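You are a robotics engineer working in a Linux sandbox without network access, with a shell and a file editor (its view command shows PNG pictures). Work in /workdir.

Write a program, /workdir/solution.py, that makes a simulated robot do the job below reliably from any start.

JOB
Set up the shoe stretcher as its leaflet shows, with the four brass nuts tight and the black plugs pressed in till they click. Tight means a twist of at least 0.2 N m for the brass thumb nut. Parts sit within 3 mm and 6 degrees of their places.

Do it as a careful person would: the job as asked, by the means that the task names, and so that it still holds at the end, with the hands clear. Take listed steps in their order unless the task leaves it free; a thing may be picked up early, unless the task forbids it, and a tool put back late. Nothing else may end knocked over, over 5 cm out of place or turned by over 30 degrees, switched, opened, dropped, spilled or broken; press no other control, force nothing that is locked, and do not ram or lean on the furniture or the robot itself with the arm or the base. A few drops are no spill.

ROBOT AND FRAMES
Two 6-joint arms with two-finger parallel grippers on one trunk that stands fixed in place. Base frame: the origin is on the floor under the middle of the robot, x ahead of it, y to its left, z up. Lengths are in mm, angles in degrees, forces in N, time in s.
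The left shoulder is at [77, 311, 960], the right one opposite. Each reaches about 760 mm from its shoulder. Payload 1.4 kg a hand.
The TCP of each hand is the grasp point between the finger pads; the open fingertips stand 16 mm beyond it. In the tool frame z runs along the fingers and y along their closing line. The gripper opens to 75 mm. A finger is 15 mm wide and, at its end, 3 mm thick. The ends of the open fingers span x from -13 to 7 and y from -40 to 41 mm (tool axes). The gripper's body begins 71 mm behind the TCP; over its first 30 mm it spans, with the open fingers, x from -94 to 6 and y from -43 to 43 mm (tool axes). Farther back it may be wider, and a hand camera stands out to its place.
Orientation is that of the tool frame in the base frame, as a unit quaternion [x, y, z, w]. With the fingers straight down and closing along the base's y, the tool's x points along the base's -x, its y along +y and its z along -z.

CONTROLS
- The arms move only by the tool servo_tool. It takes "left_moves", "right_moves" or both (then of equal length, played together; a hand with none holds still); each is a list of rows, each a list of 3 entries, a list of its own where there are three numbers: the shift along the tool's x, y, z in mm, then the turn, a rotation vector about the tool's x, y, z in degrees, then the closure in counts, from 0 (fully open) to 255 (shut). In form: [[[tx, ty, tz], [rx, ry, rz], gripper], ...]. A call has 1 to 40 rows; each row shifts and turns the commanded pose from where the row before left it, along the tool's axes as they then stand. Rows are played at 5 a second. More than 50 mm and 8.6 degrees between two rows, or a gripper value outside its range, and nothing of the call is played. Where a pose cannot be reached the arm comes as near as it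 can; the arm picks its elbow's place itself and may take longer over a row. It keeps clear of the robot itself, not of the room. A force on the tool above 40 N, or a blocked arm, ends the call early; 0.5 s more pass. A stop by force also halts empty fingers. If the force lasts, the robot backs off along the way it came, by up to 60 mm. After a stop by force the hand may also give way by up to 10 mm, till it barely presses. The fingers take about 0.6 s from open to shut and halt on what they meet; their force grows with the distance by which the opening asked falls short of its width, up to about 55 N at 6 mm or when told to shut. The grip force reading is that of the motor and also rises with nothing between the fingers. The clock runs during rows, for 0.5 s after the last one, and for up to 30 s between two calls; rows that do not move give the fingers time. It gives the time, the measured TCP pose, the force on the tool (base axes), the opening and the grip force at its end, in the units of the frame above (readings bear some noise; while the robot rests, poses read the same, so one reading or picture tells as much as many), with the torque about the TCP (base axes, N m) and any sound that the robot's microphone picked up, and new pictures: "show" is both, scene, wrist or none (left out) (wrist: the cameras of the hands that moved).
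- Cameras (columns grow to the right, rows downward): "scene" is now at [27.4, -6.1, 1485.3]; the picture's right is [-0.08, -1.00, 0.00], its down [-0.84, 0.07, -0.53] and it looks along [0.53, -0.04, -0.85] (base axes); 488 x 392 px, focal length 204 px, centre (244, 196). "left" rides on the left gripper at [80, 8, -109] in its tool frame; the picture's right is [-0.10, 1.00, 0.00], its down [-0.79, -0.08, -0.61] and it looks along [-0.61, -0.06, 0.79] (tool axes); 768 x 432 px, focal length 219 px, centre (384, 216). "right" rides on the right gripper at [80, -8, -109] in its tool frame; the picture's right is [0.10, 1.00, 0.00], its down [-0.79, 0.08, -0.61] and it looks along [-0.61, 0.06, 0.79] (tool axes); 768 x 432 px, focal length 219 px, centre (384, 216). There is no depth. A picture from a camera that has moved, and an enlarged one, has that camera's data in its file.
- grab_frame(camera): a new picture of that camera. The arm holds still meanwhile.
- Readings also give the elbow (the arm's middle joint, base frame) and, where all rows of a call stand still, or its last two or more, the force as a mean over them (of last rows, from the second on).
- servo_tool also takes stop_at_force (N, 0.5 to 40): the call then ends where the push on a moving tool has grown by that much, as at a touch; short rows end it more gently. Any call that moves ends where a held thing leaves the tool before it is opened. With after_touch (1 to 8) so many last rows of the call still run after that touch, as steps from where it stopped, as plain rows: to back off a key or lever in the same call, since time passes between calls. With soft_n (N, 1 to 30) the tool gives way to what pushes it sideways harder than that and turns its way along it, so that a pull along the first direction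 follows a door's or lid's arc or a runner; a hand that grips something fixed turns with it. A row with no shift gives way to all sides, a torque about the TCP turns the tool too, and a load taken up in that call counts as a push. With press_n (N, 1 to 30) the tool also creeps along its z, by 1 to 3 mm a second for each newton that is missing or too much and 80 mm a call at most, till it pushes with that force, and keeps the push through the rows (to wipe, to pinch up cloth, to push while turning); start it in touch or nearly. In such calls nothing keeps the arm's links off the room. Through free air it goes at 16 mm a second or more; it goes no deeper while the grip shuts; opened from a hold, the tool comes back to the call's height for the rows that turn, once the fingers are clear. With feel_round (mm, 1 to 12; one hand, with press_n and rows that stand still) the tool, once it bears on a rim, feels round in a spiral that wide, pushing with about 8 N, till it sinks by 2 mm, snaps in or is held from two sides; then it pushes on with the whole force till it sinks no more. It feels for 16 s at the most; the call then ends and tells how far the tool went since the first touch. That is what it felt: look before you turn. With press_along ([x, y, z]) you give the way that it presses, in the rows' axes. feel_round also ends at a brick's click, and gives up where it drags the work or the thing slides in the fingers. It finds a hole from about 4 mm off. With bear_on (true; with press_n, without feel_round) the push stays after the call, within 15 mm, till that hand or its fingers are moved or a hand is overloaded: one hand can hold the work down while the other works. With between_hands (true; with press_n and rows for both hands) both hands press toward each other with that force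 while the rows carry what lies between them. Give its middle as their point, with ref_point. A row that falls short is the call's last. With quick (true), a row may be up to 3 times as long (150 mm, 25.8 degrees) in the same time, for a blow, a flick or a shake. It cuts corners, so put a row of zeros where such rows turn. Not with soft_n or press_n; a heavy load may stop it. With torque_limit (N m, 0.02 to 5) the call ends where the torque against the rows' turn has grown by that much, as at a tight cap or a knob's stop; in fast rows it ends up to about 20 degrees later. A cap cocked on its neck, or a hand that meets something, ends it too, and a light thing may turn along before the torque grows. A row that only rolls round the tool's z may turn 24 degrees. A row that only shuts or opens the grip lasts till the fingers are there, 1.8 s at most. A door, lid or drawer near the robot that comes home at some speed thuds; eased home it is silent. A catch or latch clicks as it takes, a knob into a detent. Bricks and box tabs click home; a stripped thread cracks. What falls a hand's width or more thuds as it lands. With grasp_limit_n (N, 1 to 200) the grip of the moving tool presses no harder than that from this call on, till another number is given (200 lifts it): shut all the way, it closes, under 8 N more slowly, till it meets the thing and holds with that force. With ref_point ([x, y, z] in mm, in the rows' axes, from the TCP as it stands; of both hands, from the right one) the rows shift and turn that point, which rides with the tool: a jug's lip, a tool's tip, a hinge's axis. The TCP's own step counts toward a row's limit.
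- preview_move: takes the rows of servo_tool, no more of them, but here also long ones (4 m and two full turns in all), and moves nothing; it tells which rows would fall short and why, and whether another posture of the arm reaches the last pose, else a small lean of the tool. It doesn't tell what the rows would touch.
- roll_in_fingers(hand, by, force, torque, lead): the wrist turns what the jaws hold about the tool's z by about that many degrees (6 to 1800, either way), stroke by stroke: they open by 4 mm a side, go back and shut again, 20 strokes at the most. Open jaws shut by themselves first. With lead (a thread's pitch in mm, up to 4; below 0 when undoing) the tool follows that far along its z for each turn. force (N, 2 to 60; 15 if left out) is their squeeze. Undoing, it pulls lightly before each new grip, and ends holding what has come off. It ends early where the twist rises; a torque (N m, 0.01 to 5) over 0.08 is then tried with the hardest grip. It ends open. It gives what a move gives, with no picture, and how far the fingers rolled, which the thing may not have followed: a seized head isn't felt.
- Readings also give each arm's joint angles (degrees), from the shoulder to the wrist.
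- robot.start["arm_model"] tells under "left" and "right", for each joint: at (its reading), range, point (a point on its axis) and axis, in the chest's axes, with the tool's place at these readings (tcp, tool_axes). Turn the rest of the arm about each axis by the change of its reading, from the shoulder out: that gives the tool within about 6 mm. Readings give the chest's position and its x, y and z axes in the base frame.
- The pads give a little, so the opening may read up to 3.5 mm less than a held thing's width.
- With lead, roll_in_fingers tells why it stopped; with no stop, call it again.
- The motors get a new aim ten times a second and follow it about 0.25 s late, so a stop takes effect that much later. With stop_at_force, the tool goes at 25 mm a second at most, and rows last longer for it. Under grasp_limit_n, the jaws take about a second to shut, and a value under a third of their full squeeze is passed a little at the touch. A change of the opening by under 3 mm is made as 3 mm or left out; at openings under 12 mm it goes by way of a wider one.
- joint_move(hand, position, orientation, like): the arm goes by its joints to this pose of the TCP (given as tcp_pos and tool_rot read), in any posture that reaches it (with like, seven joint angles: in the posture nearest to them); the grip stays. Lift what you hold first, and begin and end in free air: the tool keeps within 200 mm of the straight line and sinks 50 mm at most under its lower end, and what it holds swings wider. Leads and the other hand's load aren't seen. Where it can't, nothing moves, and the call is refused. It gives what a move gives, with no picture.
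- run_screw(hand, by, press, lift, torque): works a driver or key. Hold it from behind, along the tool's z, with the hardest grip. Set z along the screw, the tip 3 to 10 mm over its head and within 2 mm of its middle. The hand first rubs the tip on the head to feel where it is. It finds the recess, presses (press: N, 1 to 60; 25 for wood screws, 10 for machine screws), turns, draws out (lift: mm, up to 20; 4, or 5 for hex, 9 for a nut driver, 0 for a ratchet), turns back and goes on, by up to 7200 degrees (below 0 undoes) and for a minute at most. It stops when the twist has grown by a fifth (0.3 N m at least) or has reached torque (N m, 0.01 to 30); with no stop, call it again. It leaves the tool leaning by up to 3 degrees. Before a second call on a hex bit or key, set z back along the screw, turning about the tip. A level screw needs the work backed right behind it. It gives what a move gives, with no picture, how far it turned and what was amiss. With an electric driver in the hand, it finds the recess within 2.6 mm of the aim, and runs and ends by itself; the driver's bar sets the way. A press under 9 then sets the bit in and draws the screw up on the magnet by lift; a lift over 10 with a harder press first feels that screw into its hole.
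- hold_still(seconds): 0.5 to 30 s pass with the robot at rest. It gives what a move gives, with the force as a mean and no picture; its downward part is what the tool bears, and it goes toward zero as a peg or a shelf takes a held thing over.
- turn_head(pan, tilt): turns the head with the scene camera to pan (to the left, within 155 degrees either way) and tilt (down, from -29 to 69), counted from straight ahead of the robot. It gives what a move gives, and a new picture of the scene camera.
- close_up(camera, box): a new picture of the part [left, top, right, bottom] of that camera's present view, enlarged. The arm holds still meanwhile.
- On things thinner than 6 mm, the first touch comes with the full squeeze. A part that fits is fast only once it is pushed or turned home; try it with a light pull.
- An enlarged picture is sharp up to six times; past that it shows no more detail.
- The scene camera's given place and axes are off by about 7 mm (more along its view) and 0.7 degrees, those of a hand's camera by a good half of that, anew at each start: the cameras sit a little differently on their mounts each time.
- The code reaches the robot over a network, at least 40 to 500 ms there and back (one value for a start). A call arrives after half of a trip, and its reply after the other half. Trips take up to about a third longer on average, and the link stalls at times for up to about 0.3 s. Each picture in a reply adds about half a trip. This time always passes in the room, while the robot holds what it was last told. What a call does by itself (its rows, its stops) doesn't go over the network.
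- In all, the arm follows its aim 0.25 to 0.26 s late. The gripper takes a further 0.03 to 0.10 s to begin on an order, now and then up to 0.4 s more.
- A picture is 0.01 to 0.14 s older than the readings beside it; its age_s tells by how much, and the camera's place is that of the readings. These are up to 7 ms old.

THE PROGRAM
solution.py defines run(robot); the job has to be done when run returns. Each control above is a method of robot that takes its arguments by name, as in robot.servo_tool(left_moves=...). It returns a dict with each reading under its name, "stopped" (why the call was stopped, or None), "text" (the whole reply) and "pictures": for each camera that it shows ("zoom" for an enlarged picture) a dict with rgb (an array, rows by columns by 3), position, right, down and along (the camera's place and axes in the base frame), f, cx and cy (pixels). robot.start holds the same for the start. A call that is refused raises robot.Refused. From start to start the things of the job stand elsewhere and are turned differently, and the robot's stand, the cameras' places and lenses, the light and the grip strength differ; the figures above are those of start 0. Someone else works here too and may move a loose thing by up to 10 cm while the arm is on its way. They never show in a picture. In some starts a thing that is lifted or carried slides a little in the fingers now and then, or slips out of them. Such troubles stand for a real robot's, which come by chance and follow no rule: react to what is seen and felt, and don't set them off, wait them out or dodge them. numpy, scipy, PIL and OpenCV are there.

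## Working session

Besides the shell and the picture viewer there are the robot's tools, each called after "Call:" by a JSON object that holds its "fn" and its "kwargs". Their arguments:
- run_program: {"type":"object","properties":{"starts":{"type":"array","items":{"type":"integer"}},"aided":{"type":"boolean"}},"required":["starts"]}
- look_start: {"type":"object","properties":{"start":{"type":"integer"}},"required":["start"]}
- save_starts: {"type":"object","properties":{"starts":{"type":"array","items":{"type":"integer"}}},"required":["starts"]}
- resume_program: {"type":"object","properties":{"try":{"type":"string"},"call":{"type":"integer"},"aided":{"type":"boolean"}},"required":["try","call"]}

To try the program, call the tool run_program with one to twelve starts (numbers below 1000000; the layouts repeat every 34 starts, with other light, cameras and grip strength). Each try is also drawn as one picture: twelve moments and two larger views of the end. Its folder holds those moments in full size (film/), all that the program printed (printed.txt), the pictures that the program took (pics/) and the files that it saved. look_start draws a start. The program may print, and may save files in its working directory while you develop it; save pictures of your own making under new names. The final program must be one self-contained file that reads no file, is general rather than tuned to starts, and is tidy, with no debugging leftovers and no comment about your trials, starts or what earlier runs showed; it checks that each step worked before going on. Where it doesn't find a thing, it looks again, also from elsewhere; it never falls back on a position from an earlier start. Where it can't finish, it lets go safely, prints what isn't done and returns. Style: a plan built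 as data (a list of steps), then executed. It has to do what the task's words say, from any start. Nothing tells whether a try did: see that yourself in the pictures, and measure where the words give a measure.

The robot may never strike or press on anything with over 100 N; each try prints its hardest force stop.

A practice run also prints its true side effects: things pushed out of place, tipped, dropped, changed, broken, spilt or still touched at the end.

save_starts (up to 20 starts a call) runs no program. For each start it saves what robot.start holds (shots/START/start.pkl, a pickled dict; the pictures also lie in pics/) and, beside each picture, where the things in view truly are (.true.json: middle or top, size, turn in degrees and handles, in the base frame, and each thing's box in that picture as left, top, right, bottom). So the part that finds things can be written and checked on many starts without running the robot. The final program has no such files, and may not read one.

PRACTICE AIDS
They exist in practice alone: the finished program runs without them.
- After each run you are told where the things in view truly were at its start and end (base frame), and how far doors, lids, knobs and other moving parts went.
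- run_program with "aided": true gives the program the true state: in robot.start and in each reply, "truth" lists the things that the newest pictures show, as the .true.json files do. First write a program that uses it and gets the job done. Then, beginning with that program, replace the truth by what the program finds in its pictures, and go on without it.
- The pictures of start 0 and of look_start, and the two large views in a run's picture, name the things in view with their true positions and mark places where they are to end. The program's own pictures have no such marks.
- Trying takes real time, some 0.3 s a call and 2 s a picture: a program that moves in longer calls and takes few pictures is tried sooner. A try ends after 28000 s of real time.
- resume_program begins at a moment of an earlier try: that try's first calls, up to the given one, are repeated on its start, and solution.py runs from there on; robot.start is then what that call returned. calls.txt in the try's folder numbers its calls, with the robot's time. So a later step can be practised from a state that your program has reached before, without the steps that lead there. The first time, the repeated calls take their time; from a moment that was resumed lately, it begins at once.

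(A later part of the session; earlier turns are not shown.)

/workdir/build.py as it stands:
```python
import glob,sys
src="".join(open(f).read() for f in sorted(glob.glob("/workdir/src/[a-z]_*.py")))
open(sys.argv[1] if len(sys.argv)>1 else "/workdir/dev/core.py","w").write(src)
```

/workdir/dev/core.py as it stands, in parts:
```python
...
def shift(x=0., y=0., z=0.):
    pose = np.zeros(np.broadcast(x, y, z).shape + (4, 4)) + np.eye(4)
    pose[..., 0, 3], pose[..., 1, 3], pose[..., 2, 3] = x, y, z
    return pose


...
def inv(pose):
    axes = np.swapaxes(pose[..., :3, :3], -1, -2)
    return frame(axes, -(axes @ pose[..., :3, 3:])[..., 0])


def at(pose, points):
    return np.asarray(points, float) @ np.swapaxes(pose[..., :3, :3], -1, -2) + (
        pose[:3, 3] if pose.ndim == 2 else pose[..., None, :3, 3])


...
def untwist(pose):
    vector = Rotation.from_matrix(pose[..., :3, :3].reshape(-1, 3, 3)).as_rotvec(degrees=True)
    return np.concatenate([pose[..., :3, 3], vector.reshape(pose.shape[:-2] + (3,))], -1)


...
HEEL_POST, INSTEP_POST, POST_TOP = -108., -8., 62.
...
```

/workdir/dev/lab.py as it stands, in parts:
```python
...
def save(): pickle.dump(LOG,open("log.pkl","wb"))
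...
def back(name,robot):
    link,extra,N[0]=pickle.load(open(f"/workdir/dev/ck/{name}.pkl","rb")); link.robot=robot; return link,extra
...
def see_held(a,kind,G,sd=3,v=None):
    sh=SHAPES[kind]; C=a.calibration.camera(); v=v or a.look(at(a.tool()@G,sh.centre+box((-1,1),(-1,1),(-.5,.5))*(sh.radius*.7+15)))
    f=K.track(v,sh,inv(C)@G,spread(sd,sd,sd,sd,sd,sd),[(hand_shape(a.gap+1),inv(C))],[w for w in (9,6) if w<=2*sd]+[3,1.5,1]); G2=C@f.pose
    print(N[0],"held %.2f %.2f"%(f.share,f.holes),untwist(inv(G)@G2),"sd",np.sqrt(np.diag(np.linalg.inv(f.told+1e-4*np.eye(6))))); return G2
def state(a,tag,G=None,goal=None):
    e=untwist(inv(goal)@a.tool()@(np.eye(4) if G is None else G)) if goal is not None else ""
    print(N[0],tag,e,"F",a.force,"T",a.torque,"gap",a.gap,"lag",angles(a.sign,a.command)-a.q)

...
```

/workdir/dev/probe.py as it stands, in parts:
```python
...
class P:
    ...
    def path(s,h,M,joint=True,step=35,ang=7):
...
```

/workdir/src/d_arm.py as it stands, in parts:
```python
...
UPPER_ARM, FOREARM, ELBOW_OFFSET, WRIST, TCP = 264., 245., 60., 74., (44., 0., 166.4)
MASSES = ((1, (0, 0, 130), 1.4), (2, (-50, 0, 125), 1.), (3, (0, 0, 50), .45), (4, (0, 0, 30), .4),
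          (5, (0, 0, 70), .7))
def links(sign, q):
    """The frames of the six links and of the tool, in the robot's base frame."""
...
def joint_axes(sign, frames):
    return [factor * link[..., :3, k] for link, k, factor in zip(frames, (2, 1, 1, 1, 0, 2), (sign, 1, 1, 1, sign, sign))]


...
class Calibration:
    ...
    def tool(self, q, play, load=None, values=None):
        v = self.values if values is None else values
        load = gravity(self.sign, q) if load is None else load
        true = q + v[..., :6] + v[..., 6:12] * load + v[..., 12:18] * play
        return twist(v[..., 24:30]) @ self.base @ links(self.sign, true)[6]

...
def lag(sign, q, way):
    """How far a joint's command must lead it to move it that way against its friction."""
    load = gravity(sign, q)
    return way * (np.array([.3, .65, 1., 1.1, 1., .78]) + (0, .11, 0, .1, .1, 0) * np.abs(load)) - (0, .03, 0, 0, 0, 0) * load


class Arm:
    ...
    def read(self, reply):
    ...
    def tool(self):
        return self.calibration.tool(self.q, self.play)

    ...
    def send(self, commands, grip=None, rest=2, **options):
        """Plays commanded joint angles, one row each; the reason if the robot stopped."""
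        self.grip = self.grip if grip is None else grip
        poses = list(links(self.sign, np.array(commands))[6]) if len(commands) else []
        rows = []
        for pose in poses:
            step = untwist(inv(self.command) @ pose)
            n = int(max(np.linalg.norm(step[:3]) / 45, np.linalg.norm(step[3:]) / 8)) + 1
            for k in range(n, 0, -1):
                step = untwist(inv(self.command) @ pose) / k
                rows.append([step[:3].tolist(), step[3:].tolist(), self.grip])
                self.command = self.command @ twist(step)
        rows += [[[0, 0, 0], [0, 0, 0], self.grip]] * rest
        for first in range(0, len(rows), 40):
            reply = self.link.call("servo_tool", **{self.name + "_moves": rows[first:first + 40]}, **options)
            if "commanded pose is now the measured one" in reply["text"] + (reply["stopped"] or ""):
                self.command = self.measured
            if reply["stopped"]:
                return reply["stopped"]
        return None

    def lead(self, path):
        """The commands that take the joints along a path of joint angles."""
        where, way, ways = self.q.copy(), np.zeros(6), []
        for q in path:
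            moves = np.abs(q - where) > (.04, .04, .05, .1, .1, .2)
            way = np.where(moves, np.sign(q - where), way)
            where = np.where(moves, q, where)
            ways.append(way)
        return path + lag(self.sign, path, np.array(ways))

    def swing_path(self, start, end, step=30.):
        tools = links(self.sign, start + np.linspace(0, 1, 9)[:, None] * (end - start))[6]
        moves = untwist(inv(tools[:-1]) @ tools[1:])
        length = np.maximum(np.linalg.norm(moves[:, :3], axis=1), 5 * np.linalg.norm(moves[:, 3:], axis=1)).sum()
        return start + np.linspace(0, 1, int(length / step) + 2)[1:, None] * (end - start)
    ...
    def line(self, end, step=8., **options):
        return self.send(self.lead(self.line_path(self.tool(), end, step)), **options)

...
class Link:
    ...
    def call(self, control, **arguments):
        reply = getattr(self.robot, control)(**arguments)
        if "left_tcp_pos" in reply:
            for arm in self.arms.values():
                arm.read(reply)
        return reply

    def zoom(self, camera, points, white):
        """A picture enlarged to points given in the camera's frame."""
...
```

Call:
{"fn": "resume_program", "kwargs": {"try": "018_start7", "call": 31}}

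```text
start 7: the program ran to its end; ended at 81 s after 31 calls; force stops 0; side effects: riser right is still touched; picture: runs/021_start7/film.png
truly, at the start (base frame, mm): left outer toe half middle [448.0, 246.0, 753.0], turned -103.0 degrees; left inner toe half middle [442.0, 140.0, 753.0], turned -94.0 degrees; spreader wedge middle [373.0, 400.0, 753.0], turned -6.0 degrees; instep block middle [484.0, 376.0, 750.0], turned -162.0 degrees; heel riser middle [286.0, 141.0, 746.0], turned -97.0 degrees; heel block middle [194.0, 226.0, 757.0], turned 2.0 degrees; right outer toe half middle [446.0, -263.0, 753.0], turned -99.0 degrees; right inner toe half middle [444.0, -177.0, 753.0], turned -82.0 degrees; spreader wedge middle [606.0, -311.0, 753.0], turned -27.0 degrees; instep block middle [512.0, -376.0, 750.0], turned -83.0 degrees; heel riser middle [295.0, -188.0, 746.0], turned -91.0 degrees; heel block middle [311.0, -308.0, 757.0], turned -84.0 degrees; pressure plug middle [608.0, 346.0, 749.0], turned 42.0 degrees; pressure plug middle [245.0, 397.0, 749.0], turned -87.0 degrees; brass thumb nut middle [196.0, -115.0, 747.0], turned 177.0 degrees; brass thumb nut middle [189.0, 151.0, 747.0], turned 21.0 degrees
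truly, at the end (base frame, mm): left outer toe half middle [448.0, 246.0, 753.0], turned -103.0 degrees; left inner toe half middle [442.0, 140.0, 753.0], turned -94.0 degrees; spreader wedge middle [373.0, 400.0, 753.0], turned -6.0 degrees; instep block middle [484.0, 376.0, 750.0], turned -162.0 degrees; heel riser middle [286.0, 141.0, 746.0], turned -97.0 degrees; heel block middle [194.0, 226.0, 757.0], turned 2.0 degrees; right outer toe half middle [446.0, -263.0, 753.0], turned -99.0 degrees; right inner toe half middle [444.0, -177.0, 753.0], turned -82.0 degrees; spreader wedge middle [606.0, -311.0, 753.0], turned -27.0 degrees; instep block middle [512.0, -376.0, 750.0], turned -83.0 degrees; heel riser middle [276.0, -86.0, 765.0], turned -90.0 degrees; heel block middle [311.0, -308.0, 757.0], turned -84.0 degrees; pressure plug middle [608.0, 346.0, 749.0], turned 42.0 degrees; pressure plug middle [245.0, 397.0, 749.0], turned -87.0 degrees; brass thumb nut middle [196.0, -115.0, 747.0], turned 177.0 degrees; brass thumb nut middle [189.0, 151.0, 747.0], turned 21.0 degrees
-0.8 ]
45 held 0.92 0.64 [-0.01  0.01  0.04  0.1   0.02  0.05] sd [0.16 0.08 0.35 0.41 0.41 0.22]
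    plate 0.96 1.00 => true [ -1.03  -0.83 -16.82  -0.55   0.2   -0.5 ]
47 shoulder [  0.72   0.18 -23.97  -0.52  -0.08  -0.52] F [ 0.28 -0.03  2.3 ] T [0.   0.09 0.01] gap 57.0 lag [ 0.07  1.21  0.58 -0.88  0.58  0.12]
48 held 0.90 0.55 [ 0.02  0.01 -0.02  0.01  0.04 -0.01] sd [0.17 0.08 0.37 0.43 0.45 0.23]
    plate 0.93 1.00 => true [  0.18   0.15 -23.87  -0.52   0.19  -0.55]
49 side (1, 0) [ -0.3   -0.56 -26.45  -0.84   0.36  -0.47] F [-4.51 -2.22  1.11] T [-0.05  0.05 -0.02] gap 57.0 lag [-0.45  1.5  -0.95 -0.25  0.61 -0.51]
50 held 0.90 0.58 [-0.01 -0.02  0.07  0.07  0.07  0.04] sd [0.18 0.09 0.39 0.43 0.47 0.23]
    plate 0.93 1.00 => true [ -0.72  -0.56 -26.27  -0.7    0.61  -0.54]
51 side (-1, 0) [ -1.28  -1.   -30.3   -0.53   0.13  -0.41] F [3.68 2.03 0.13] T [0.02 0.12 0.03] gap 57.0 lag [ 0.65 -0.37  1.09  0.11  0.68  0.96]
52 held 0.94 0.74 [ 0.04  0.   -0.09 -0.06 -0.11 -0.01] sd [0.16 0.08 0.32 0.42 0.35 0.23]
    plate 0.92 1.00 => true [ -1.33  -0.56 -30.25  -0.44   0.17  -0.55]
53 side (0, 1) [ -0.45   0.2  -29.78  -0.55  -0.13  -0.39] F [-4.14 -5.28 -0.02] T [0.09 0.01 0.07] gap 57.0 lag [ 0.64  1.32 -1.42  0.91  0.48  0.94]
54 held 0.92 0.65 [-0.02  0.01  0.01 -0.1  -0.   -0.02] sd [0.16 0.09 0.33 0.43 0.38 0.23]
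    plate 0.92 1.00 => true [ -0.24   0.34 -29.63  -0.58  -0.04  -0.47]
55 side (0, -1) [ -0.95  -0.85 -30.27  -0.72  -0.05  -0.39] F [ 1.78  3.76 -0.08] T [-0.11  0.01 -0.04] gap 57.0 lag [-0.79 -0.23  0.9   0.13  0.46 -0.73]
56 held 0.93 0.72 [-0.01 -0.03 -0.02  0.03  0.02  0.03] sd [0.16 0.08 0.31 0.42 0.35 0.23]
    plate 0.95 1.00 => true [ -1.35  -0.61 -30.26  -0.63   0.13  -0.48]
58 down -31 [  0.24  -0.7  -33.14  -0.68  -0.09  -0.52] F [-0.35 -0.34  2.17] T [-0.03  0.1   0.04] gap 57.0 lag [-0.07  1.27  0.43 -0.88  0.46  0.14]
59 down -41 [  0.64  -0.37 -43.34  -0.64  -0.14  -0.5 ] F [0.34 0.14 2.34] T [-0.03  0.13 -0.03] gap 57.0 lag [-0.08  1.18  0.51 -0.81  0.5   0.15]
60 down -51 [  1.02  -0.11 -53.12  -0.67  -0.1   -0.52] F [0.07 0.41 2.66] T [0.   0.13 0.01] gap 57.0 lag [-0.07  1.08  0.73 -0.98  0.43  0.11]
61 down -61 [  0.16  -0.77 -60.34  -0.8    0.02  -0.51] F [ 0.29 -0.04  5.76] T [ 0.09 -0.14 -0.01] gap 57.0 lag [ 0.02  1.5   0.8  -1.64  0.41  0.1 ]
62 held 0.76 0.25 [ 0.17 -0.01 -0.17  0.15 -0.3   0.17] sd [0.18 0.09 0.38 0.46 0.42 0.25]
    plate 0.58 0.66 => true [ -0.52  -0.46 -60.25  -0.72  -0.12  -0.26]
```

```bash
cd /workdir; cut -c1-200 runs/021_start7/printed.txt | head -48
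```

```text
31 before [-1.49  0.38 24.56  0.01  0.16 -0.08] F [-4.3  -4.74 -1.08] T [ 0.06 -0.13  0.06] gap 57.0 lag [-0.01  1.2  -1.16  1.07 -0.78  0.5 ]
     EXTRA {'clock': 49.9} []
32 anchored [-1.52  0.51 24.37  0.03  0.12 -0.04] F [-0.7 -1.4 -0.3] T [ 0.01 -0.03  0.01] gap 57.0 lag [ 0.06 -0.03  0.    0.21 -0.03  0.05]
33 rest [-1.52  0.51 24.37  0.03  0.12 -0.04] F [-0.22 -0.05 -0.41] T [-0.01 -0.02  0.  ] gap 57.0 lag [ 0.06 -0.03  0.    0.21 -0.03  0.05]
     EXTRA {'clock': 52.1} []
34 anchored [33.5  29.36 66.96  2.1  -2.43  0.01] F [-5.6 -3.5 -0.8] T [ 0.08 -0.05 -0.05] gap 57.0 lag [-0.25  1.39 -0.82  2.67 -0.01 -0.47]
35 rest [27.75 24.58 66.24  0.91 -0.97 -0.02] F [-5.34 -3.57 -1.26] T [ 0.06 -0.07 -0.02] gap 57.0 lag [-0.24  1.08 -0.81  1.06 -0.03 -0.46]
37 try [ 0.43 -0.36 -8.21 -0.21  0.33  0.04] F [ 0.12 -0.4   2.51] T [0.01 0.15 0.03] gap 57.0 lag [ 0.16  1.22  0.68 -1.11  1.04  0.94]
[ 0.24  1.37  1.03 -1.19  1.12  0.83]
38 side (1, 0) [ -0.82  -0.96 -13.15  -0.73   0.88   0.11] F [-4.15 -2.    1.14] T [-0.04  0.09  0.01] gap 57.0 lag [-0.32  1.23 -0.78 -0.39  1.    0.18]
39 held 0.92 0.64 [-0.04  0.01 -0.05  0.08 -0.26  0.07] sd [0.16 0.08 0.34 0.42 0.39 0.22]
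    plate 1.00 1.00 => true [ -1.17  -1.11 -13.05  -0.53   0.74   0.19]
40 side (-1, 0) [ -1.61  -1.22 -16.6   -0.63   0.33  -0.52] F [4.99 1.71 1.78] T [0.02 0.15 0.04] gap 57.0 lag [ 0.68 -0.44  1.08 -0.01  0.71  0.86]
41 held 0.93 0.68 [ 0.04  0.02 -0.12 -0.01 -0.18 -0.03] sd [0.16 0.08 0.33 0.42 0.38 0.22]
    plate 0.92 1.00 => true [ -1.24  -0.97 -16.46  -0.53   0.17  -0.61]
42 side (0, 1) [ -1.5    0.29 -16.56  -0.59   0.08  -0.38] F [-3.91 -5.12  0.23] T [ 0.12 -0.01  0.06] gap 57.0 lag [ 0.57  1.3  -1.58  0.98  0.6   0.88]
43 held 0.93 0.68 [-0.02 -0.01 -0.   -0.03 -0.01 -0.01] sd [0.16 0.08 0.32 0.42 0.37 0.22]
    plate 0.91 1.00 => true [ -1.17   0.51 -16.3   -0.56   0.13  -0.38]
44 side (0, -1) [ -1.09  -1.31 -17.    -0.76   0.06  -0.53] F [2.26 4.15 0.2 ] T [-0.06  0.02 -0.03] gap 57.0 lag [-0.7  -0.25  0.72  0.26  0.5  -0.8 ]
45 held 0.92 0.64 [-0.01  0.01  0.04  0.1   0.02  0.05] sd [0.16 0.08 0.35 0.41 0.41 0.22]
    plate 0.96 1.00 => true [ -1.03  -0.83 -16.82  -0.55   0.2   -0.5 ]
47 shoulder [  0.72   0.18 -23.97  -0.52  -0.08  -0.52] F [ 0.28 -0.03  2.3 ] T [0.   0.09 0.01] gap 57.0 lag [ 0.07  1.21  0.58 -0.88  0.58  0.12]
48 held 0.90 0.55 [ 0.02  0.01 -0.02  0.01  0.04 -0.01] sd [0.17 0.08 0.37 0.43 0.45 0.23]
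    plate 0.93 1.00 => true [  0.18   0.15 -23.87  -0.52   0.19  -0.55]
49 side (1, 0) [ -0.3   -0.56 -26.45  -0.84   0.36  -0.47] F [-4.51 -2.22  1.11] T [-0.05  0.05 -0.02] gap 57.0 lag [-0.45  1.5  -0.95 -0.25  0.61 -0.51]
50 held 0.90 0.58 [-0.01 -0.02  0.07  0.07  0.07  0.04] sd [0.18 0.09 0.39 0.43 0.47 0.23]
    plate 0.93 1.00 => true [ -0.72  -0.56 -26.27  -0.7    0.61  -0.54]
51 side (-1, 0) [ -1.28  -1.   -30.3   -0.53   0.13  -0.41] F [3.68 2.03 0.13] T [0.02 0.12 0.03] gap 57.0 lag [ 0.65 -0.37  1.09  0.11  0.68  0.96]
52 held 0.94 0.74 [ 0.04  0.   -0.09 -0.06 -0.11 -0.01] sd [0.16 0.08 0.32 0.42 0.35 0.23]
    plate 0.92 1.00 => true [ -1.33  -0.56 -30.25  -0.44   0.17  -0.55]
53 side (0, 1) [ -0.45   0.2  -29.78  -0.55  -0.13  -0.39] F [-4.14 -5.28 -0.02] T [0.09 0.01 0.07] gap 57.0 lag [ 0.64  1.32 -1.42  0.91  0.48  0.94]
54 held 0.92 0.65 [-0.02  0.01  0.01 -0.1  -0.   -0.02] sd [0.16 0.09 0.33 0.43 0.38 0.23]
    plate 0.92 1.00 => true [ -0.24   0.34 -29.63  -0.58  -0.04  -0.47]
55 side (0, -1) [ -0.95  -0.85 -30.27  -0.72  -0.05  -0.39] F [ 1.78  3.76 -0.08] T [-0.11  0.01 -0.04] gap 57.0 lag [-0.79 -0.23  0.9   0.13  0.46 -0.73]
56 held 0.93 0.72 [-0.01 -0.03 -0.02  0.03  0.02  0.03] sd [0.16 0.08 0.31 0.42 0.35 0.23]
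    plate 0.95 1.00 => true [ -1.35  -0.61 -30.26  -0.63   0.13  -0.48]
58 down -31 [  0.24  -0.7  -33.14  -0.68  -0.09  -0.52] F [-0.35 -0.34  2.17] T [-0.03  0.1   0.04] gap 57.0 lag [-0.07  1.27  0.43 -0.88  0.46  0.14]
59 down -41 [  0.64  -0.37 -43.34  -0.64  -0.14  -0.5 ] F [0.34 0.14 2.34] T [-0.03  0.13 -0.03] gap 57.0 lag [-0.08  1.18  0.51 -0.81  0.5   0.15]
60 down -51 [  1.02  -0.11 -53.12  -0.67  -0.1   -0.52] F [0.07 0.41 2.66] T [0.   0.13 0.01] gap 57.0 lag [-0.07  1.08  0.73 -0.98  0.43  0.11]
61 down -61 [  0.16  -0.77 -60.34  -0.8    0.02  -0.51] F [ 0.29 -0.04  5.76] T [ 0.09 -0.14 -0.01] gap 57.0 lag [ 0.02  1.5   0.8  -1.64  0.41  0.1 ]
62 held 0.76 0.25 [ 0.17 -0.01 -0.17  0.15 -0.3   0.17] sd [0.18 0.09 0.38 0.46 0.42 0.25]
    plate 0.58 0.66 => true [ -0.52  -0.46 -60.25  -0.72  -0.12  -0.26]
```

```bash
cd /workdir
python3 - <<'E'
s=open("src/d_arm.py").read()
s=s.replace('''            if "commanded pose is now the measured one" in reply["text"] + (reply["stopped"] or ""):
                self.command = self.measured
            if reply["stopped"]:
                return reply["stopped"]
        return None
''','''            if reply["stopped"]:
                self.relax()
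                return reply["stopped"]
        return None

    def relax(self):
        """Makes the pose where the hand stands the commanded one."""
        self.command = self.measured
        self.link.call("joint_move", hand=self.name, position=self.command[:3, 3].tolist(),
                       orientation=Rotation.from_matrix(self.command[:3, :3]).as_quat().tolist())

    def yielding(self, q, point, force, torque=(0, 0, 0)):
        """How far the commands must lead the soft joints for the hand to exert this wrench at a world point."""
        frames, robot = links(self.sign, q), inv(self.calibration.base)
        point, force, torque = at(robot, point), robot[:3, :3] @ force, robot[:3, :3] @ torque
        return np.stack([(axis * (np.cross(point - link[..., :3, 3], force) / 1000 + torque)).sum(-1)
                         for link, axis in zip(frames, joint_axes(self.sign, frames))], -1) / STIFFNESS
''')
s=s.replace('''MASSES =''','''STIFFNESS = np.radians([80, 80, 80, 10, 10, 10])
MASSES =''')
open("src/d_arm.py","w").write(s)
E
python3 build.py
cat > solution.py <<'E'
import sys; sys.path.insert(0,"/workdir/dev")
from lab import *
def run(robot):
    L,(B,G)=back("riser7",robot); a=L.arms["right"]; cal=a.calibration
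    kind="heel riser"
    goal=shift(HEEL_POST,-66,POST_TOP)
    def err(): return untwist(inv(goal)@a.tool()@G)
    bias=np.array([-2.,-1.5,0])
    for k in range(8):
        aim=goal@shift(*-bias)
        a.line(shift(z=22)@aim@inv(G),10,rest=1)
        a.line(shift(z=-7)@aim@inv(G),5,rest=2); state(a,"try",G,goal); e=err()
        if e[2]<-2.5: break
        bias[:2]+=.7*e[:2]
    rng=np.random.default_rng(0)
    for k in range(24):
        d=rng.normal(0,1.5,2); aim=goal@shift(*-bias)@shift(*d)
        a.line(shift(z=-7)@aim@inv(G),5,rest=0)
        a.line(shift(z=-21)@aim@inv(G),5,rest=2); print(k,d,end=" "); state(a,"step",G,goal)
        if err()[2]<-18.5: continue
        q=a.q; c=q+lag(1,q,np.array([0,1,1,-1,0,0])); p=(a.tool()@G)[:3,3]
        for F in (4,8,12,16,22):
            a.send([c+a.yielding(q,p,np.array([0,0,-F]))],rest=2); state(a,"      push %d"%F,G,goal)
            if err()[2]<-18.5: break
    save()
E
```

```text
(no output)
```

Call:
{"fn": "resume_program", "kwargs": {"try": "018_start7", "call": 31}}

```text
start 7: the program ran to its end; ended at 210 s after 120 calls; force stops 0; side effects: riser right is still touched; picture: runs/022_start7/film.png
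truly, at the start (base frame, mm): left outer toe half middle [448.0, 246.0, 753.0], turned -103.0 degrees; left inner toe half middle [442.0, 140.0, 753.0], turned -94.0 degrees; spreader wedge middle [373.0, 400.0, 753.0], turned -6.0 degrees; instep block middle [484.0, 376.0, 750.0], turned -162.0 degrees; heel riser middle [286.0, 141.0, 746.0], turned -97.0 degrees; heel block middle [194.0, 226.0, 757.0], turned 2.0 degrees; right outer toe half middle [446.0, -263.0, 753.0], turned -99.0 degrees; right inner toe half middle [444.0, -177.0, 753.0], turned -82.0 degrees; spreader wedge middle [606.0, -311.0, 753.0], turned -27.0 degrees; instep block middle [512.0, -376.0, 750.0], turned -83.0 degrees; heel riser middle [295.0, -188.0, 746.0], turned -91.0 degrees; heel block middle [311.0, -308.0, 757.0], turned -84.0 degrees; pressure plug middle [608.0, 346.0, 749.0], turned 42.0 degrees; pressure plug middle [245.0, 397.0, 749.0], turned -87.0 degrees; brass thumb nut middle [196.0, -115.0, 747.0], turned 177.0 degrees; brass thumb nut middle [189.0, 151.0, 747.0], turned 21.0 degrees
truly, at the end (base frame, mm): left outer toe half middle [448.0, 246.0, 753.0], turned -103.0 degrees; left inner toe half middle [442.0, 140.0, 753.0], turned -94.0 degrees; spreader wedge middle [373.0, 400.0, 753.0], turned -6.0 degrees; instep block middle [484.0, 376.0, 750.0], turned -162.0 degrees; heel riser middle [286.0, 141.0, 746.0], turned -97.0 degrees; heel block middle [194.0, 226.0, 757.0], turned 2.0 degrees; right outer toe half middle [446.0, -263.0, 753.0], turned -99.0 degrees; right inner toe half middle [444.0, -177.0, 753.0], turned -82.0 degrees; spreader wedge middle [606.0, -311.0, 753.0], turned -27.0 degrees; instep block middle [512.0, -376.0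, 750.0], turned -83.0 degrees; heel riser middle [276.0, -85.0, 803.0], turned -90.0 degrees; heel block middle [311.0, -308.0, 757.0], turned -84.0 degrees; pressure plug middle [608.0, 346.0, 749.0], turned 42.0 degrees; pressure plug middle [245.0, 397.0, 749.0], turned -87.0 degrees; brass thumb nut middle [196.0, -115.0, 747.0], turned 177.0 degrees; brass thumb nut middle [189.0, 151.0, 747.0], turned 21.0 degrees
73   0.41 -18.6   -0.27   0.2    0.07] F [ 1.8   0.8  14.42] T [-0.1   0.07  0.01] gap 57.0 lag [ 0.15  2.84  1.96 -2.83  1.65  0.07]
19 [1.18 2.24] 133 step [ -0.5    0.7  -17.88  -0.45   0.61  -0.01] F [-0.2  -0.49  8.18] T [-0.11  0.02  0.  ] gap 57.0 lag [-0.07  1.84  0.82 -2.23 -0.03  0.05]
134       push 4 [ -0.67   0.51 -18.06  -0.46   0.63  -0.02] F [2.28 1.54 9.66] T [-0.11  0.1   0.02] gap 57.0 lag [-0.01  2.12  1.42 -2.01  0.77  0.02]
135       push 8 [ -0.51   0.2  -18.37  -0.56   0.59  -0.01] F [ 1.44  1.01 12.81] T [-0.09  0.13 -0.02] gap 57.0 lag [ 0.12  2.88  1.9  -2.93  1.54  0.05]
136       push 12 [ -0.11  -0.31 -18.74  -0.61   0.51  -0.1 ] F [ 2.3   1.4  17.75] T [-0.05  0.14  0.01] gap 57.0 lag [-0.05  3.71  2.29 -3.74  2.34  0.06]
20 [-1.89  2.27] 138 step [ -0.48   0.18 -18.12  -0.16  -0.11  -0.13] F [-0.11 -2.25  8.7 ] T [ 0.07 -0.02  0.07] gap 57.0 lag [ 0.62  2.14  0.48 -1.46  0.65  0.96]
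139       push 4 [ -0.7   -0.03 -18.31  -0.21  -0.12  -0.07] F [ 2.21  0.44 10.18] T [-0.05  0.13  0.03] gap 57.0 lag [ 0.06  2.12  1.43 -1.93  0.8   0.1 ]
140       push 8 [ -0.69   0.15 -18.53  -0.21  -0.19  -0.01] F [ 2.38  0.73 13.35] T [-0.08  0.1   0.01] gap 57.0 lag [ 0.19  2.92  1.88 -2.69  1.6   0.13]
21 [2.02 1.17] 142 step [ -0.54  -0.03 -18.05  -0.13   0.01   0.04] F [-0.62 -0.34  8.43] T [-0.1   0.02  0.  ] gap 57.0 lag [-0.48  2.52 -0.14 -1.31 -0.27 -0.19]
143       push 4 [ -0.05  -0.8  -18.36  -0.25  -0.06  -0.06] F [1.07 0.56 9.98] T [-0.1   0.07  0.  ] gap 57.0 lag [-0.25  2.08  1.44 -1.93  0.69  0.01]
144       push 8 [ -0.15  -1.01 -18.71  -0.29  -0.09  -0.03] F [ 2.28  1.41 13.63] T [-0.06  0.09  0.01] gap 57.0 lag [-0.22  2.89  1.85 -2.72  1.53  0.05]
22 [ 0.4  -0.47] 146 step [ -0.24  -0.22 -17.92  -0.53   0.66   0.  ] F [1.24 1.74 7.79] T [-0.13  0.06  0.01] gap 57.0 lag [-0.49  1.4   1.5  -2.54 -0.16 -0.16]
147       push 4 [ -0.23  -0.49 -18.13  -0.59   0.67   0.  ] F [1.79 1.17 9.6 ] T [-0.08  0.09  0.02] gap 57.0 lag [-0.04  2.07  1.47 -2.06  0.79  0.06]
148       push 8 [  0.08  -0.82 -18.48  -0.65   0.57  -0.03] F [ 2.33  1.52 13.37] T [-0.04  0.13  0.06] gap 57.0 lag [-0.23  2.88  1.86 -2.9   1.56  0.05]
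149       push 12 [  0.05  -1.06 -18.92  -0.77   0.57  -0.  ] F [ 1.82  1.4  17.27] T [-0.06  0.11  0.01] gap 57.0 lag [-0.18  3.61  2.36 -3.85  2.36  0.1 ]
23 [2.19 2.94] 151 step [  0.2    0.69 -22.37  -0.66   0.72  -0.01] F [ 0.71 -1.    2.62] T [0.01 0.15 0.07] gap 57.0 lag [ 0.33  1.23  0.51 -1.54  0.83  0.81]
```

```bash
cd /workdir; cut -c1-130 runs/022_start7/printed.txt | head -38
```

```text
33 try [ 0.61  0.09 -9.75 -0.4   0.26  0.12] F [0.01 1.   2.89] T [-0.02  0.1  -0.03] gap 57.0 lag [-0.48  0.91  0.75 -0.94  0.85 
0 [ 0.19 -0.2 ] 35 step [ -0.59  -0.85 -16.73  -0.44   0.41   0.07] F [-0.14  0.42  8.15] T [-0.1  -0.02  0.  ] gap 57.0 lag [-0.4
36       push 4 [ -0.46  -1.09 -16.76  -0.44   0.42   0.05] F [2.21 1.41 9.4 ] T [-0.05  0.06  0.02] gap 57.0 lag [-0.1   2.1   1.
37       push 8 [ -0.31  -1.52 -17.24  -0.57   0.34   0.07] F [ 1.54  0.92 12.67] T [-0.11  0.1   0.02] gap 57.0 lag [-0.09  2.87 
38       push 12 [ -0.47  -1.56 -17.65  -0.61   0.37   0.05] F [ 1.71  1.26 16.6 ] T [-0.06  0.1   0.01] gap 57.0 lag [-0.2   3.62
39       push 16 [ -0.69  -1.39 -17.97  -0.63   0.35   0.17] F [ 2.08  1.75 20.43] T [-0.07  0.09 -0.02] gap 57.0 lag [-0.02  4.39
40       push 22 [ -1.43  -2.92 -19.57  -0.88   0.44   0.06] F [ 1.29  0.35 25.07] T [ 0.03  0.16 -0.03] gap 57.0 lag [-0.15  5.51
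1 [0.96 0.16] 42 step [ -0.55  -0.66 -17.58  -0.27   0.25   0.07] F [-2.57 -1.34  7.2 ] T [-0.07 -0.04  0.  ] gap 57.0 lag [-0.42 
43       push 4 [ -0.48  -0.91 -17.87  -0.28   0.2    0.11] F [1.73 1.62 9.07] T [-0.09  0.06  0.03] gap 57.0 lag [-0.02  2.14  1.
44       push 8 [ -0.55  -1.07 -18.01  -0.33   0.2    0.12] F [ 0.67  0.53 12.11] T [-0.05  0.06 -0.01] gap 57.0 lag [-0.01  2.9  
45       push 12 [ -0.18  -1.37 -18.19  -0.4    0.13   0.04] F [ 1.05  0.81 15.71] T [-0.05  0.12 -0.02] gap 57.0 lag [-0.09  3.7 
46       push 16 [ -0.34  -1.37 -18.79  -0.43   0.13   0.07] F [ 0.25  0.39 19.36] T [-0.01  0.1   0.  ] gap 57.0 lag [-0.01  4.44
2 [-0.8   0.54] 48 step [ -0.59  -0.6  -17.68  -0.29   0.23   0.1 ] F [ 1.06 -1.8   9.3 ] T [0.   0.07 0.06] gap 57.0 lag [ 0.4   
49       push 4 [ -0.74  -0.53 -17.94  -0.32   0.26   0.16] F [ 1.89  0.72 10.73] T [-0.08  0.05 -0.03] gap 57.0 lag [ 0.08  2.04 
50       push 8 [ -0.84  -0.75 -18.13  -0.41   0.25   0.16] F [ 0.95  0.22 13.49] T [-0.09  0.07 -0.03] gap 57.0 lag [ 0.13  2.83 
51       push 12 [ -0.7   -1.15 -18.43  -0.45   0.2    0.13] F [ 2.49  1.37 18.07] T [-0.02  0.14  0.04] gap 57.0 lag [ 0.05  3.66
52       push 16 [ -0.92  -1.21 -18.66  -0.49   0.22   0.15] F [ 2.75  1.25 21.52] T [-0.01  0.14 -0.03] gap 57.0 lag [ 0.11  4.44
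3 [1.96 1.42] 54 step [ -0.25  -0.52 -17.66  -0.7    0.94   0.01] F [0.94 2.4  8.31] T [-0.11  0.09  0.02] gap 57.0 lag [-0.27  1.
55       push 4 [ -0.28  -0.76 -17.8   -0.73   0.97  -0.01] F [1.92 2.46 9.83] T [-0.09  0.04 -0.02] gap 57.0 lag [ 0.03  2.08  1.
56       push 8 [ -0.06  -1.12 -18.15  -0.79   0.97  -0.1 ] F [ 1.87  1.37 12.74] T [-0.08  0.11 -0.01] gap 57.0 lag [-0.1   2.84 
57       push 12 [  0.15  -1.49 -18.37  -0.83   0.93  -0.14] F [ 0.89  0.39 16.74] T [-0.03  0.14  0.04] gap 57.0 lag [-0.21  3.65
58       push 16 [  0.5   -2.51 -45.21  -1.22   0.97  -0.19] F [1.01 2.09 7.45] T [0.05 0.13 0.06] gap 57.0 lag [-0.17  0.84  1.11
4 [-1.06 -1.9 ] 60 step [ -0.61  -0.68 -17.88  -0.14   0.19   0.1 ] F [ 1.17 -1.04  9.3 ] T [-0.03  0.07 -0.05] gap 57.0 lag [ 0.1
61       push 4 [ -0.65  -0.75 -18.02  -0.19   0.19   0.09] F [ 2.74  1.2  10.52] T [-0.06  0.1   0.03] gap 57.0 lag [ 0.04  2.07 
62       push 8 [ -0.46  -1.2  -31.55  -0.29   0.11   0.09] F [0.75 0.96 2.72] T [-0.02  0.11  0.03] gap 57.0 lag [ 0.07  1.21  0.
5 [-0.93  0.06] 64 step [ -0.63  -0.42 -17.79  -0.37   0.51   0.04] F [ 1.38 -1.46  9.95] T [-0.08  0.    0.05] gap 57.0 lag [ 0.4
65       push 4 [ -1.1   -0.41 -18.03  -0.42   0.49   0.16] F [ 1.4   0.94 10.5 ] T [-0.1   0.05 -0.02] gap 57.0 lag [ 0.22  2.13 
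66       push 8 [ -0.57  -0.97 -18.16  -0.54   0.4    0.1 ] F [ 0.27 -0.24 13.17] T [-0.04  0.06  0.  ] gap 57.0 lag [ 0.09  2.91 
67       push 12 [ -0.54  -0.93 -18.37  -0.53   0.37   0.12] F [ 2.22  1.   17.71] T [-0.06  0.09 -0.01] gap 57.0 lag [ 0.11  3.71
68       push 16 [ -0.58  -0.92 -18.68  -0.56   0.33   0.14] F [ 2.03  1.12 20.74] T [-0.07  0.14  0.02] gap 57.0 lag [ 0.19  4.5 
6 [-3.49 -0.33] 70 step [ -0.63   0.57 -17.66   0.14  -0.37   0.07] F [ 1.21 -0.89  8.48] T [0.   0.1  0.01] gap 57.0 lag [ 0.4   
71       push 4 [ -0.69   0.54 -17.8    0.12  -0.37   0.09] F [ 2.11  0.74 10.13] T [-0.08  0.11  0.  ] gap 57.0 lag [ 0.04  2.07 
72       push 8 [ -0.56   0.78 -18.22   0.1   -0.39   0.11] F [ 2.21  1.2  13.64] T [-0.06  0.06 -0.01] gap 57.0 lag [ 0.11  2.8  
73       push 12 [ -0.41   0.51 -18.54   0.03  -0.44   0.11] F [ 1.99  1.57 16.78] T [-0.08  0.11  0.01] gap 57.0 lag [ 0.11  3.59
7 [-1.87 -1.1 ] 75 step [ -0.45   0.41 -17.88   0.02  -0.02  -0.05] F [0.15 0.01 8.76] T [-0.06 -0.01 -0.01] gap 57.0 lag [-0.41  
76       push 4 [ -0.33   0.19 -17.93  -0.01  -0.03  -0.09] F [ 3.02  1.99 10.88] T [-0.1   0.05  0.  ] gap 57.0 lag [-0.07  2.1  
77       push 8 [ -0.03  -0.27 -18.32  -0.09  -0.13  -0.14] F [ 2.39  1.25 13.94] T [-0.1   0.12  0.01] gap 57.0 lag [-0.14  2.91 
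78       push 12 [  0.16  -0.61 -18.63  -0.19  -0.15  -0.14] F [ 0.89  0.38 16.78] T [-0.05  0.11 -0.03] gap 57.0 lag [-0.18  3.66
```

```bash
cd /workdir; grep -c "step" runs/022_start7/printed.txt; grep step runs/022_start7/printed.txt | awk '{print}' | cut -c1-75 | awk '/-2[0-9]\./'
cat > solution.py <<'E'
import sys; sys.path.insert(0,"/workdir/dev")
from lab import *
def run(robot):
    L,(B,G)=back("riser7",robot); a=L.arms["right"]; cal=a.calibration
    kind="heel riser"
    goal=shift(HEEL_POST,-66,POST_TOP)
    def err(): return untwist(inv(goal)@a.tool()@G)
    bias=np.array([-2.,-1.5,0])
    for k in range(8):
        aim=goal@shift(*-bias)
        a.line(shift(z=22)@aim@inv(G),10,rest=1)
        a.line(shift(z=-7)@aim@inv(G),5,rest=2); e=err()
        if e[2]<-2.5: break
        bias[:2]+=.7*e[:2]
    rng=np.random.default_rng(0)
    for k in range(30):
        d=rng.normal(0,1.,2); aim=goal@shift(*-bias)@shift(*d)
        a.line(shift(z=-7)@aim@inv(G),5,rest=0)
        a.line(shift(z=-20)@aim@inv(G),5,rest=2); out="%d %s %s "%(k,d,err()[:3])
        if err()[2]<-18.5: print(out,"direct"); continue
        q=a.q; c=q+lag(1,q,np.array([0,1,1,-1,0,0])); p=(a.tool()@G)[:3,3]; z0=err()[2]
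        Fz,Fl=((3,3),(3,5),(6,6))[k%3]; out+="Fz %d Fl %d:"%(Fz,Fl)
        for ang in (0,90,45,135,20,110):
            u=np.array([np.cos(np.radians(ang)),np.sin(np.radians(ang)),0])
            a.send([c+a.yielding(q,p,np.array([0,0,-Fz])+Fl*t*u) for t in np.sin(np.linspace(0,2*np.pi,17)[1:])],rest=1); out+=" %.1f"%(err()[2]-z0)
            if err()[2]<z0-2: break
        print(out)
    G=see_held(a,kind,G,2)
    save()
E
```

```text
24
23 [2.19 2.94] 151 step [  0.2    0.69 -22.37  -0.66   0.72  -0.01] F [ 0.7
```

Call:
{"fn": "resume_program", "kwargs": {"try": "018_start7", "call": 31}}

```text
start 7: the program ran to its end; ended at 339 s after 112 calls; force stops 0; side effects: riser right is still touched; picture: runs/023_start7/film.png
truly, at the start (base frame, mm): left outer toe half middle [448.0, 246.0, 753.0], turned -103.0 degrees; left inner toe half middle [442.0, 140.0, 753.0], turned -94.0 degrees; spreader wedge middle [373.0, 400.0, 753.0], turned -6.0 degrees; instep block middle [484.0, 376.0, 750.0], turned -162.0 degrees; heel riser middle [286.0, 141.0, 746.0], turned -97.0 degrees; heel block middle [194.0, 226.0, 757.0], turned 2.0 degrees; right outer toe half middle [446.0, -263.0, 753.0], turned -99.0 degrees; right inner toe half middle [444.0, -177.0, 753.0], turned -82.0 degrees; spreader wedge middle [606.0, -311.0, 753.0], turned -27.0 degrees; instep block middle [512.0, -376.0, 750.0], turned -83.0 degrees; heel riser middle [295.0, -188.0, 746.0], turned -91.0 degrees; heel block middle [311.0, -308.0, 757.0], turned -84.0 degrees; pressure plug middle [608.0, 346.0, 749.0], turned 42.0 degrees; pressure plug middle [245.0, 397.0, 749.0], turned -87.0 degrees; brass thumb nut middle [196.0, -115.0, 747.0], turned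 177.0 degrees; brass thumb nut middle [189.0, 151.0, 747.0], turned 21.0 degrees
truly, at the end (base frame, mm): left outer toe half middle [448.0, 246.0, 753.0], turned -103.0 degrees; left inner toe half middle [442.0, 140.0, 753.0], turned -94.0 degrees; spreader wedge middle [373.0, 400.0, 753.0], turned -6.0 degrees; instep block middle [484.0, 376.0, 750.0], turned -162.0 degrees; heel riser middle [286.0, 141.0, 746.0], turned -97.0 degrees; heel block middle [194.0, 226.0, 757.0], turned 2.0 degrees; right outer toe half middle [446.0, -263.0, 753.0], turned -99.0 degrees; right inner toe half middle [444.0, -177.0, 753.0], turned -82.0 degrees; spreader wedge middle [606.0, -311.0, 753.0], turned -27.0 degrees; instep block middle [512.0, -376.0, 750.0], turned -83.0 degrees; heel riser middle [276.0, -87.0, 795.0], turned -90.0 degrees; heel block middle [311.0, -308.0, 757.0], turned -84.0 degrees; pressure plug middle [608.0, 346.0, 749.0], turned 42.0 degrees; pressure plug middle [245.0, 397.0, 749.0], turned -87.0 degrees; brass thumb nut middle [196.0, -115.0, 747.0], turned 177.0 degrees; brass thumb nut middle [189.0, 151.0, 747.0], turned 21.0 degrees
0 [ 0.13 -0.13] [ -0.56  -0.79 -16.7 ] Fz 3 Fl 3: -0.3 -0.3 -0.4 -0.4 -0.6 -0.6
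1 [0.64 0.1 ] [ -0.27  -1.22 -17.16] Fz 3 Fl 5: -8.2
2 [-0.54  0.36] [ -0.93  -0.14 -16.98] Fz 6 Fl 6: -13.5
3 [1.3  0.95] [  0.48   0.28 -23.03]  direct
4 [-0.7  -1.27] [ -1.06  -0.63 -16.97] Fz 3 Fl 5: -7.4
5 [-0.62  0.04] [ -0.84  -0.69 -16.74] Fz 6 Fl 6: -12.7
6 [-2.33 -0.22] [ -0.95   0.72 -16.93] Fz 3 Fl 3: -0.1 -0.3 -0.3 -0.3 -0.6 -0.5
7 [-1.25 -0.73] [ -0.5   -0.34 -17.29] Fz 3 Fl 5: -8.5
8 [-0.54 -0.32] [ -0.94  -0.92 -17.03] Fz 6 Fl 6: -11.8
9 [0.41 1.04] [ -1.    -0.38 -17.12] Fz 3 Fl 3: -0.3 -0.3 -0.3 -0.5 -0.5 -0.4
10 [-0.13  1.37] [ -1.08   0.64 -17.29] Fz 3 Fl 5: -8.1
11 [-0.67  0.35] [ -0.84  -0.32 -25.09]  direct
12 [0.9  0.09] [  0.68   0.32 -23.48]  direct
13 [-0.74 -0.92] [ -0.83  -0.66 -17.18] Fz 3 Fl 5: 0.0 -0.4 -0.4 -0.5 -9.1
14 [-0.46  0.22] [ -0.93  -0.59 -17.22] Fz 6 Fl 6: -13.9
15 [-1.01 -0.21] [ -0.9   -0.41 -17.29] Fz 3 Fl 3: -9.3
16 [-0.16  0.54] [  0.66   0.59 -19.62]  direct
17 [0.21 0.36] [ -1.09  -0.21 -17.21] Fz 6 Fl 6: -13.4
18 [-0.65 -0.13] [ -0.82  -0.39 -17.27] Fz 3 Fl 3: -0.3 -0.3 -0.5 -0.5 -9.2
19 [0.78 1.49] [ -0.87   0.34 -17.42] Fz 3 Fl 5: -10.2
20 [-1.26  1.51] [ -1.09   0.47 -17.32] Fz 6 Fl 6: -13.6
21 [1.35 0.78] [ -0.95  -0.04 -17.5 ] Fz 3 Fl 3: -8.9
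22 [ 0.26 -0.31] [  0.09  -0.27 -23.52]  direct
23 [1.46 1.96] [  0.45   0.64 -21.67]  direct
24 [1.8  1.32] [  0.37   0.6  -23.82]  direct
25 [ 0.36 -1.21] [  0.59   0.37 -22.18]  direct
26 [-0.    0.66] [  0.05   0.66 -24.46]  direct
27 [-1.29  0.4 ] [ -1.07  -0.01 -17.12] Fz 3 Fl 3: -0.6 -0.6 -0.7 -0.6 -0.8 -0.9
28 [0.43 0.7 ] [ -0.61  -0.02 -17.6 ] Fz 3 Fl 5: -9.3
29 [-1.18 -0.66] [ -0.71  -0.88 -17.67] Fz 6 Fl 6: -12.8
143 held 0.89 0.52 [-0.29 -0.08  0.53 -0.14  1.45  0.23] sd [0.16 0.08 0.32 0.38 0.34 0.21]
```

```bash
cd /workdir
cat runs/015_start7/solution.py | head -40; python3 - <<'E'
import glob,cv2,numpy as np
fs=sorted(glob.glob("/workdir/runs/015_start7/pics/*zoom.png"))
ims=[]
for f in fs:
    im=cv2.resize(cv2.imread(f),(160,90),interpolation=cv2.INTER_AREA); cv2.putText(im,f[-12:-9],(2,12),0,.45,(255,0,255),1); ims.append(im)
ims+=[ims[0]*0]*(-len(ims)%8)
cv2.imwrite("/workdir/v/a.png",np.vstack([np.hstack(ims[i:i+8]) for i in range(0,len(ims),8)]))
E
```

```text
import sys; sys.path.insert(0,"/workdir/dev")
from probe import *
from vis import at,twist,unit
from data import gravity
def run(robot):
    p=P(robot); h="right"; C=pickle.load(open("/workdir/dev/cal_008_start7.pkl","rb"))[h]; c=C["c"]; rng=np.random.default_rng(0)
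    def cam(q): return C["PL"]@inv(C["PL"]@twist(c[24:30]))@fk(h,q+c[:6]+c[6:12]*gravity(h,q))@C["mount"]@twist(c[18:24])
    parts=[((446,-263,753),85),((444,-177,753),85),((606,-311,753),35),((512,-376,750),45),((295,-188,746),48),((311,-308,757),52)]
    p.go(h,T(tool(0,10),(380,-280,930)))
    for X,R in parts:
        X=np.array(X,float); cand=[]
        while len(cand)<300:
            M=T(tool(rng.uniform(-118,118),rng.uniform(-35,70)),X+[*rng.uniform(-220,220,2),rng.uniform(55,170)])
            q=ik(h,M)
            if not ok(q,6) or q[2]<30 or M[0,3]>590 or M[0,3]<200 or M[1,3]<-520: continue
            K=cam(q); e=K[:3,3]
            if M[1,3]>-190 and M[2,3]<860 or e[2]<(830 if e[1]<-190 else 880) or e[0]>590: continue
            P_=at(inv(K),X); d=np.linalg.norm(P_)
            if not 120+R*.6<d<190+R*.8 or P_[2]<.5*d: continue
            u=219*P_[:2]/P_[2]; r=219*R/P_[2]
            if abs(u[0])+r>330 or u[1]-r<-216 or u[1]+r>(200 if abs(u[0])<40 else 30): continue
            cand.append((M,q,unit(e-X),u,r))
        pick=[int(np.argmin([x[2][2] for x in cand]))]
        while len(pick)<11: pick.append(int(np.argmax([min(np.linalg.norm(x[2]-cand[k][2]) for k in pick)*(1.3-x[2][2]*.5) for x in cand])))
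        pick.sort(key=lambda k:cand[k][1][5])
        for k in pick:
            M,q,_,u,r=cand[k]
            for N in (p.cmd[h],M):
                U=N.copy(); U[2,3]=max(U[2,3],900)
                if ok(ik(h,U),0): p.go(h,U,rest=0)
            p.go(h,M,rest=4); r=r*1.1; w=r*768/432
            w,r=min(w,384),min(r,216); u=np.clip(u+[384,216],[w,r],[768-w,432-r])
            p.call("close_up",camera=h,box=[int(u[0]-w),int(u[1]-r),int(u[0]+w),int(u[1]+r)]); p.log[-1]["part"]=X; p.log[-1]["state"]={k:v for k,v in p.r.items() if k!="pictures"}
    U=p.cmd[h].copy(); U[2,3]=920; p.go(h,U)
    p.save()
```

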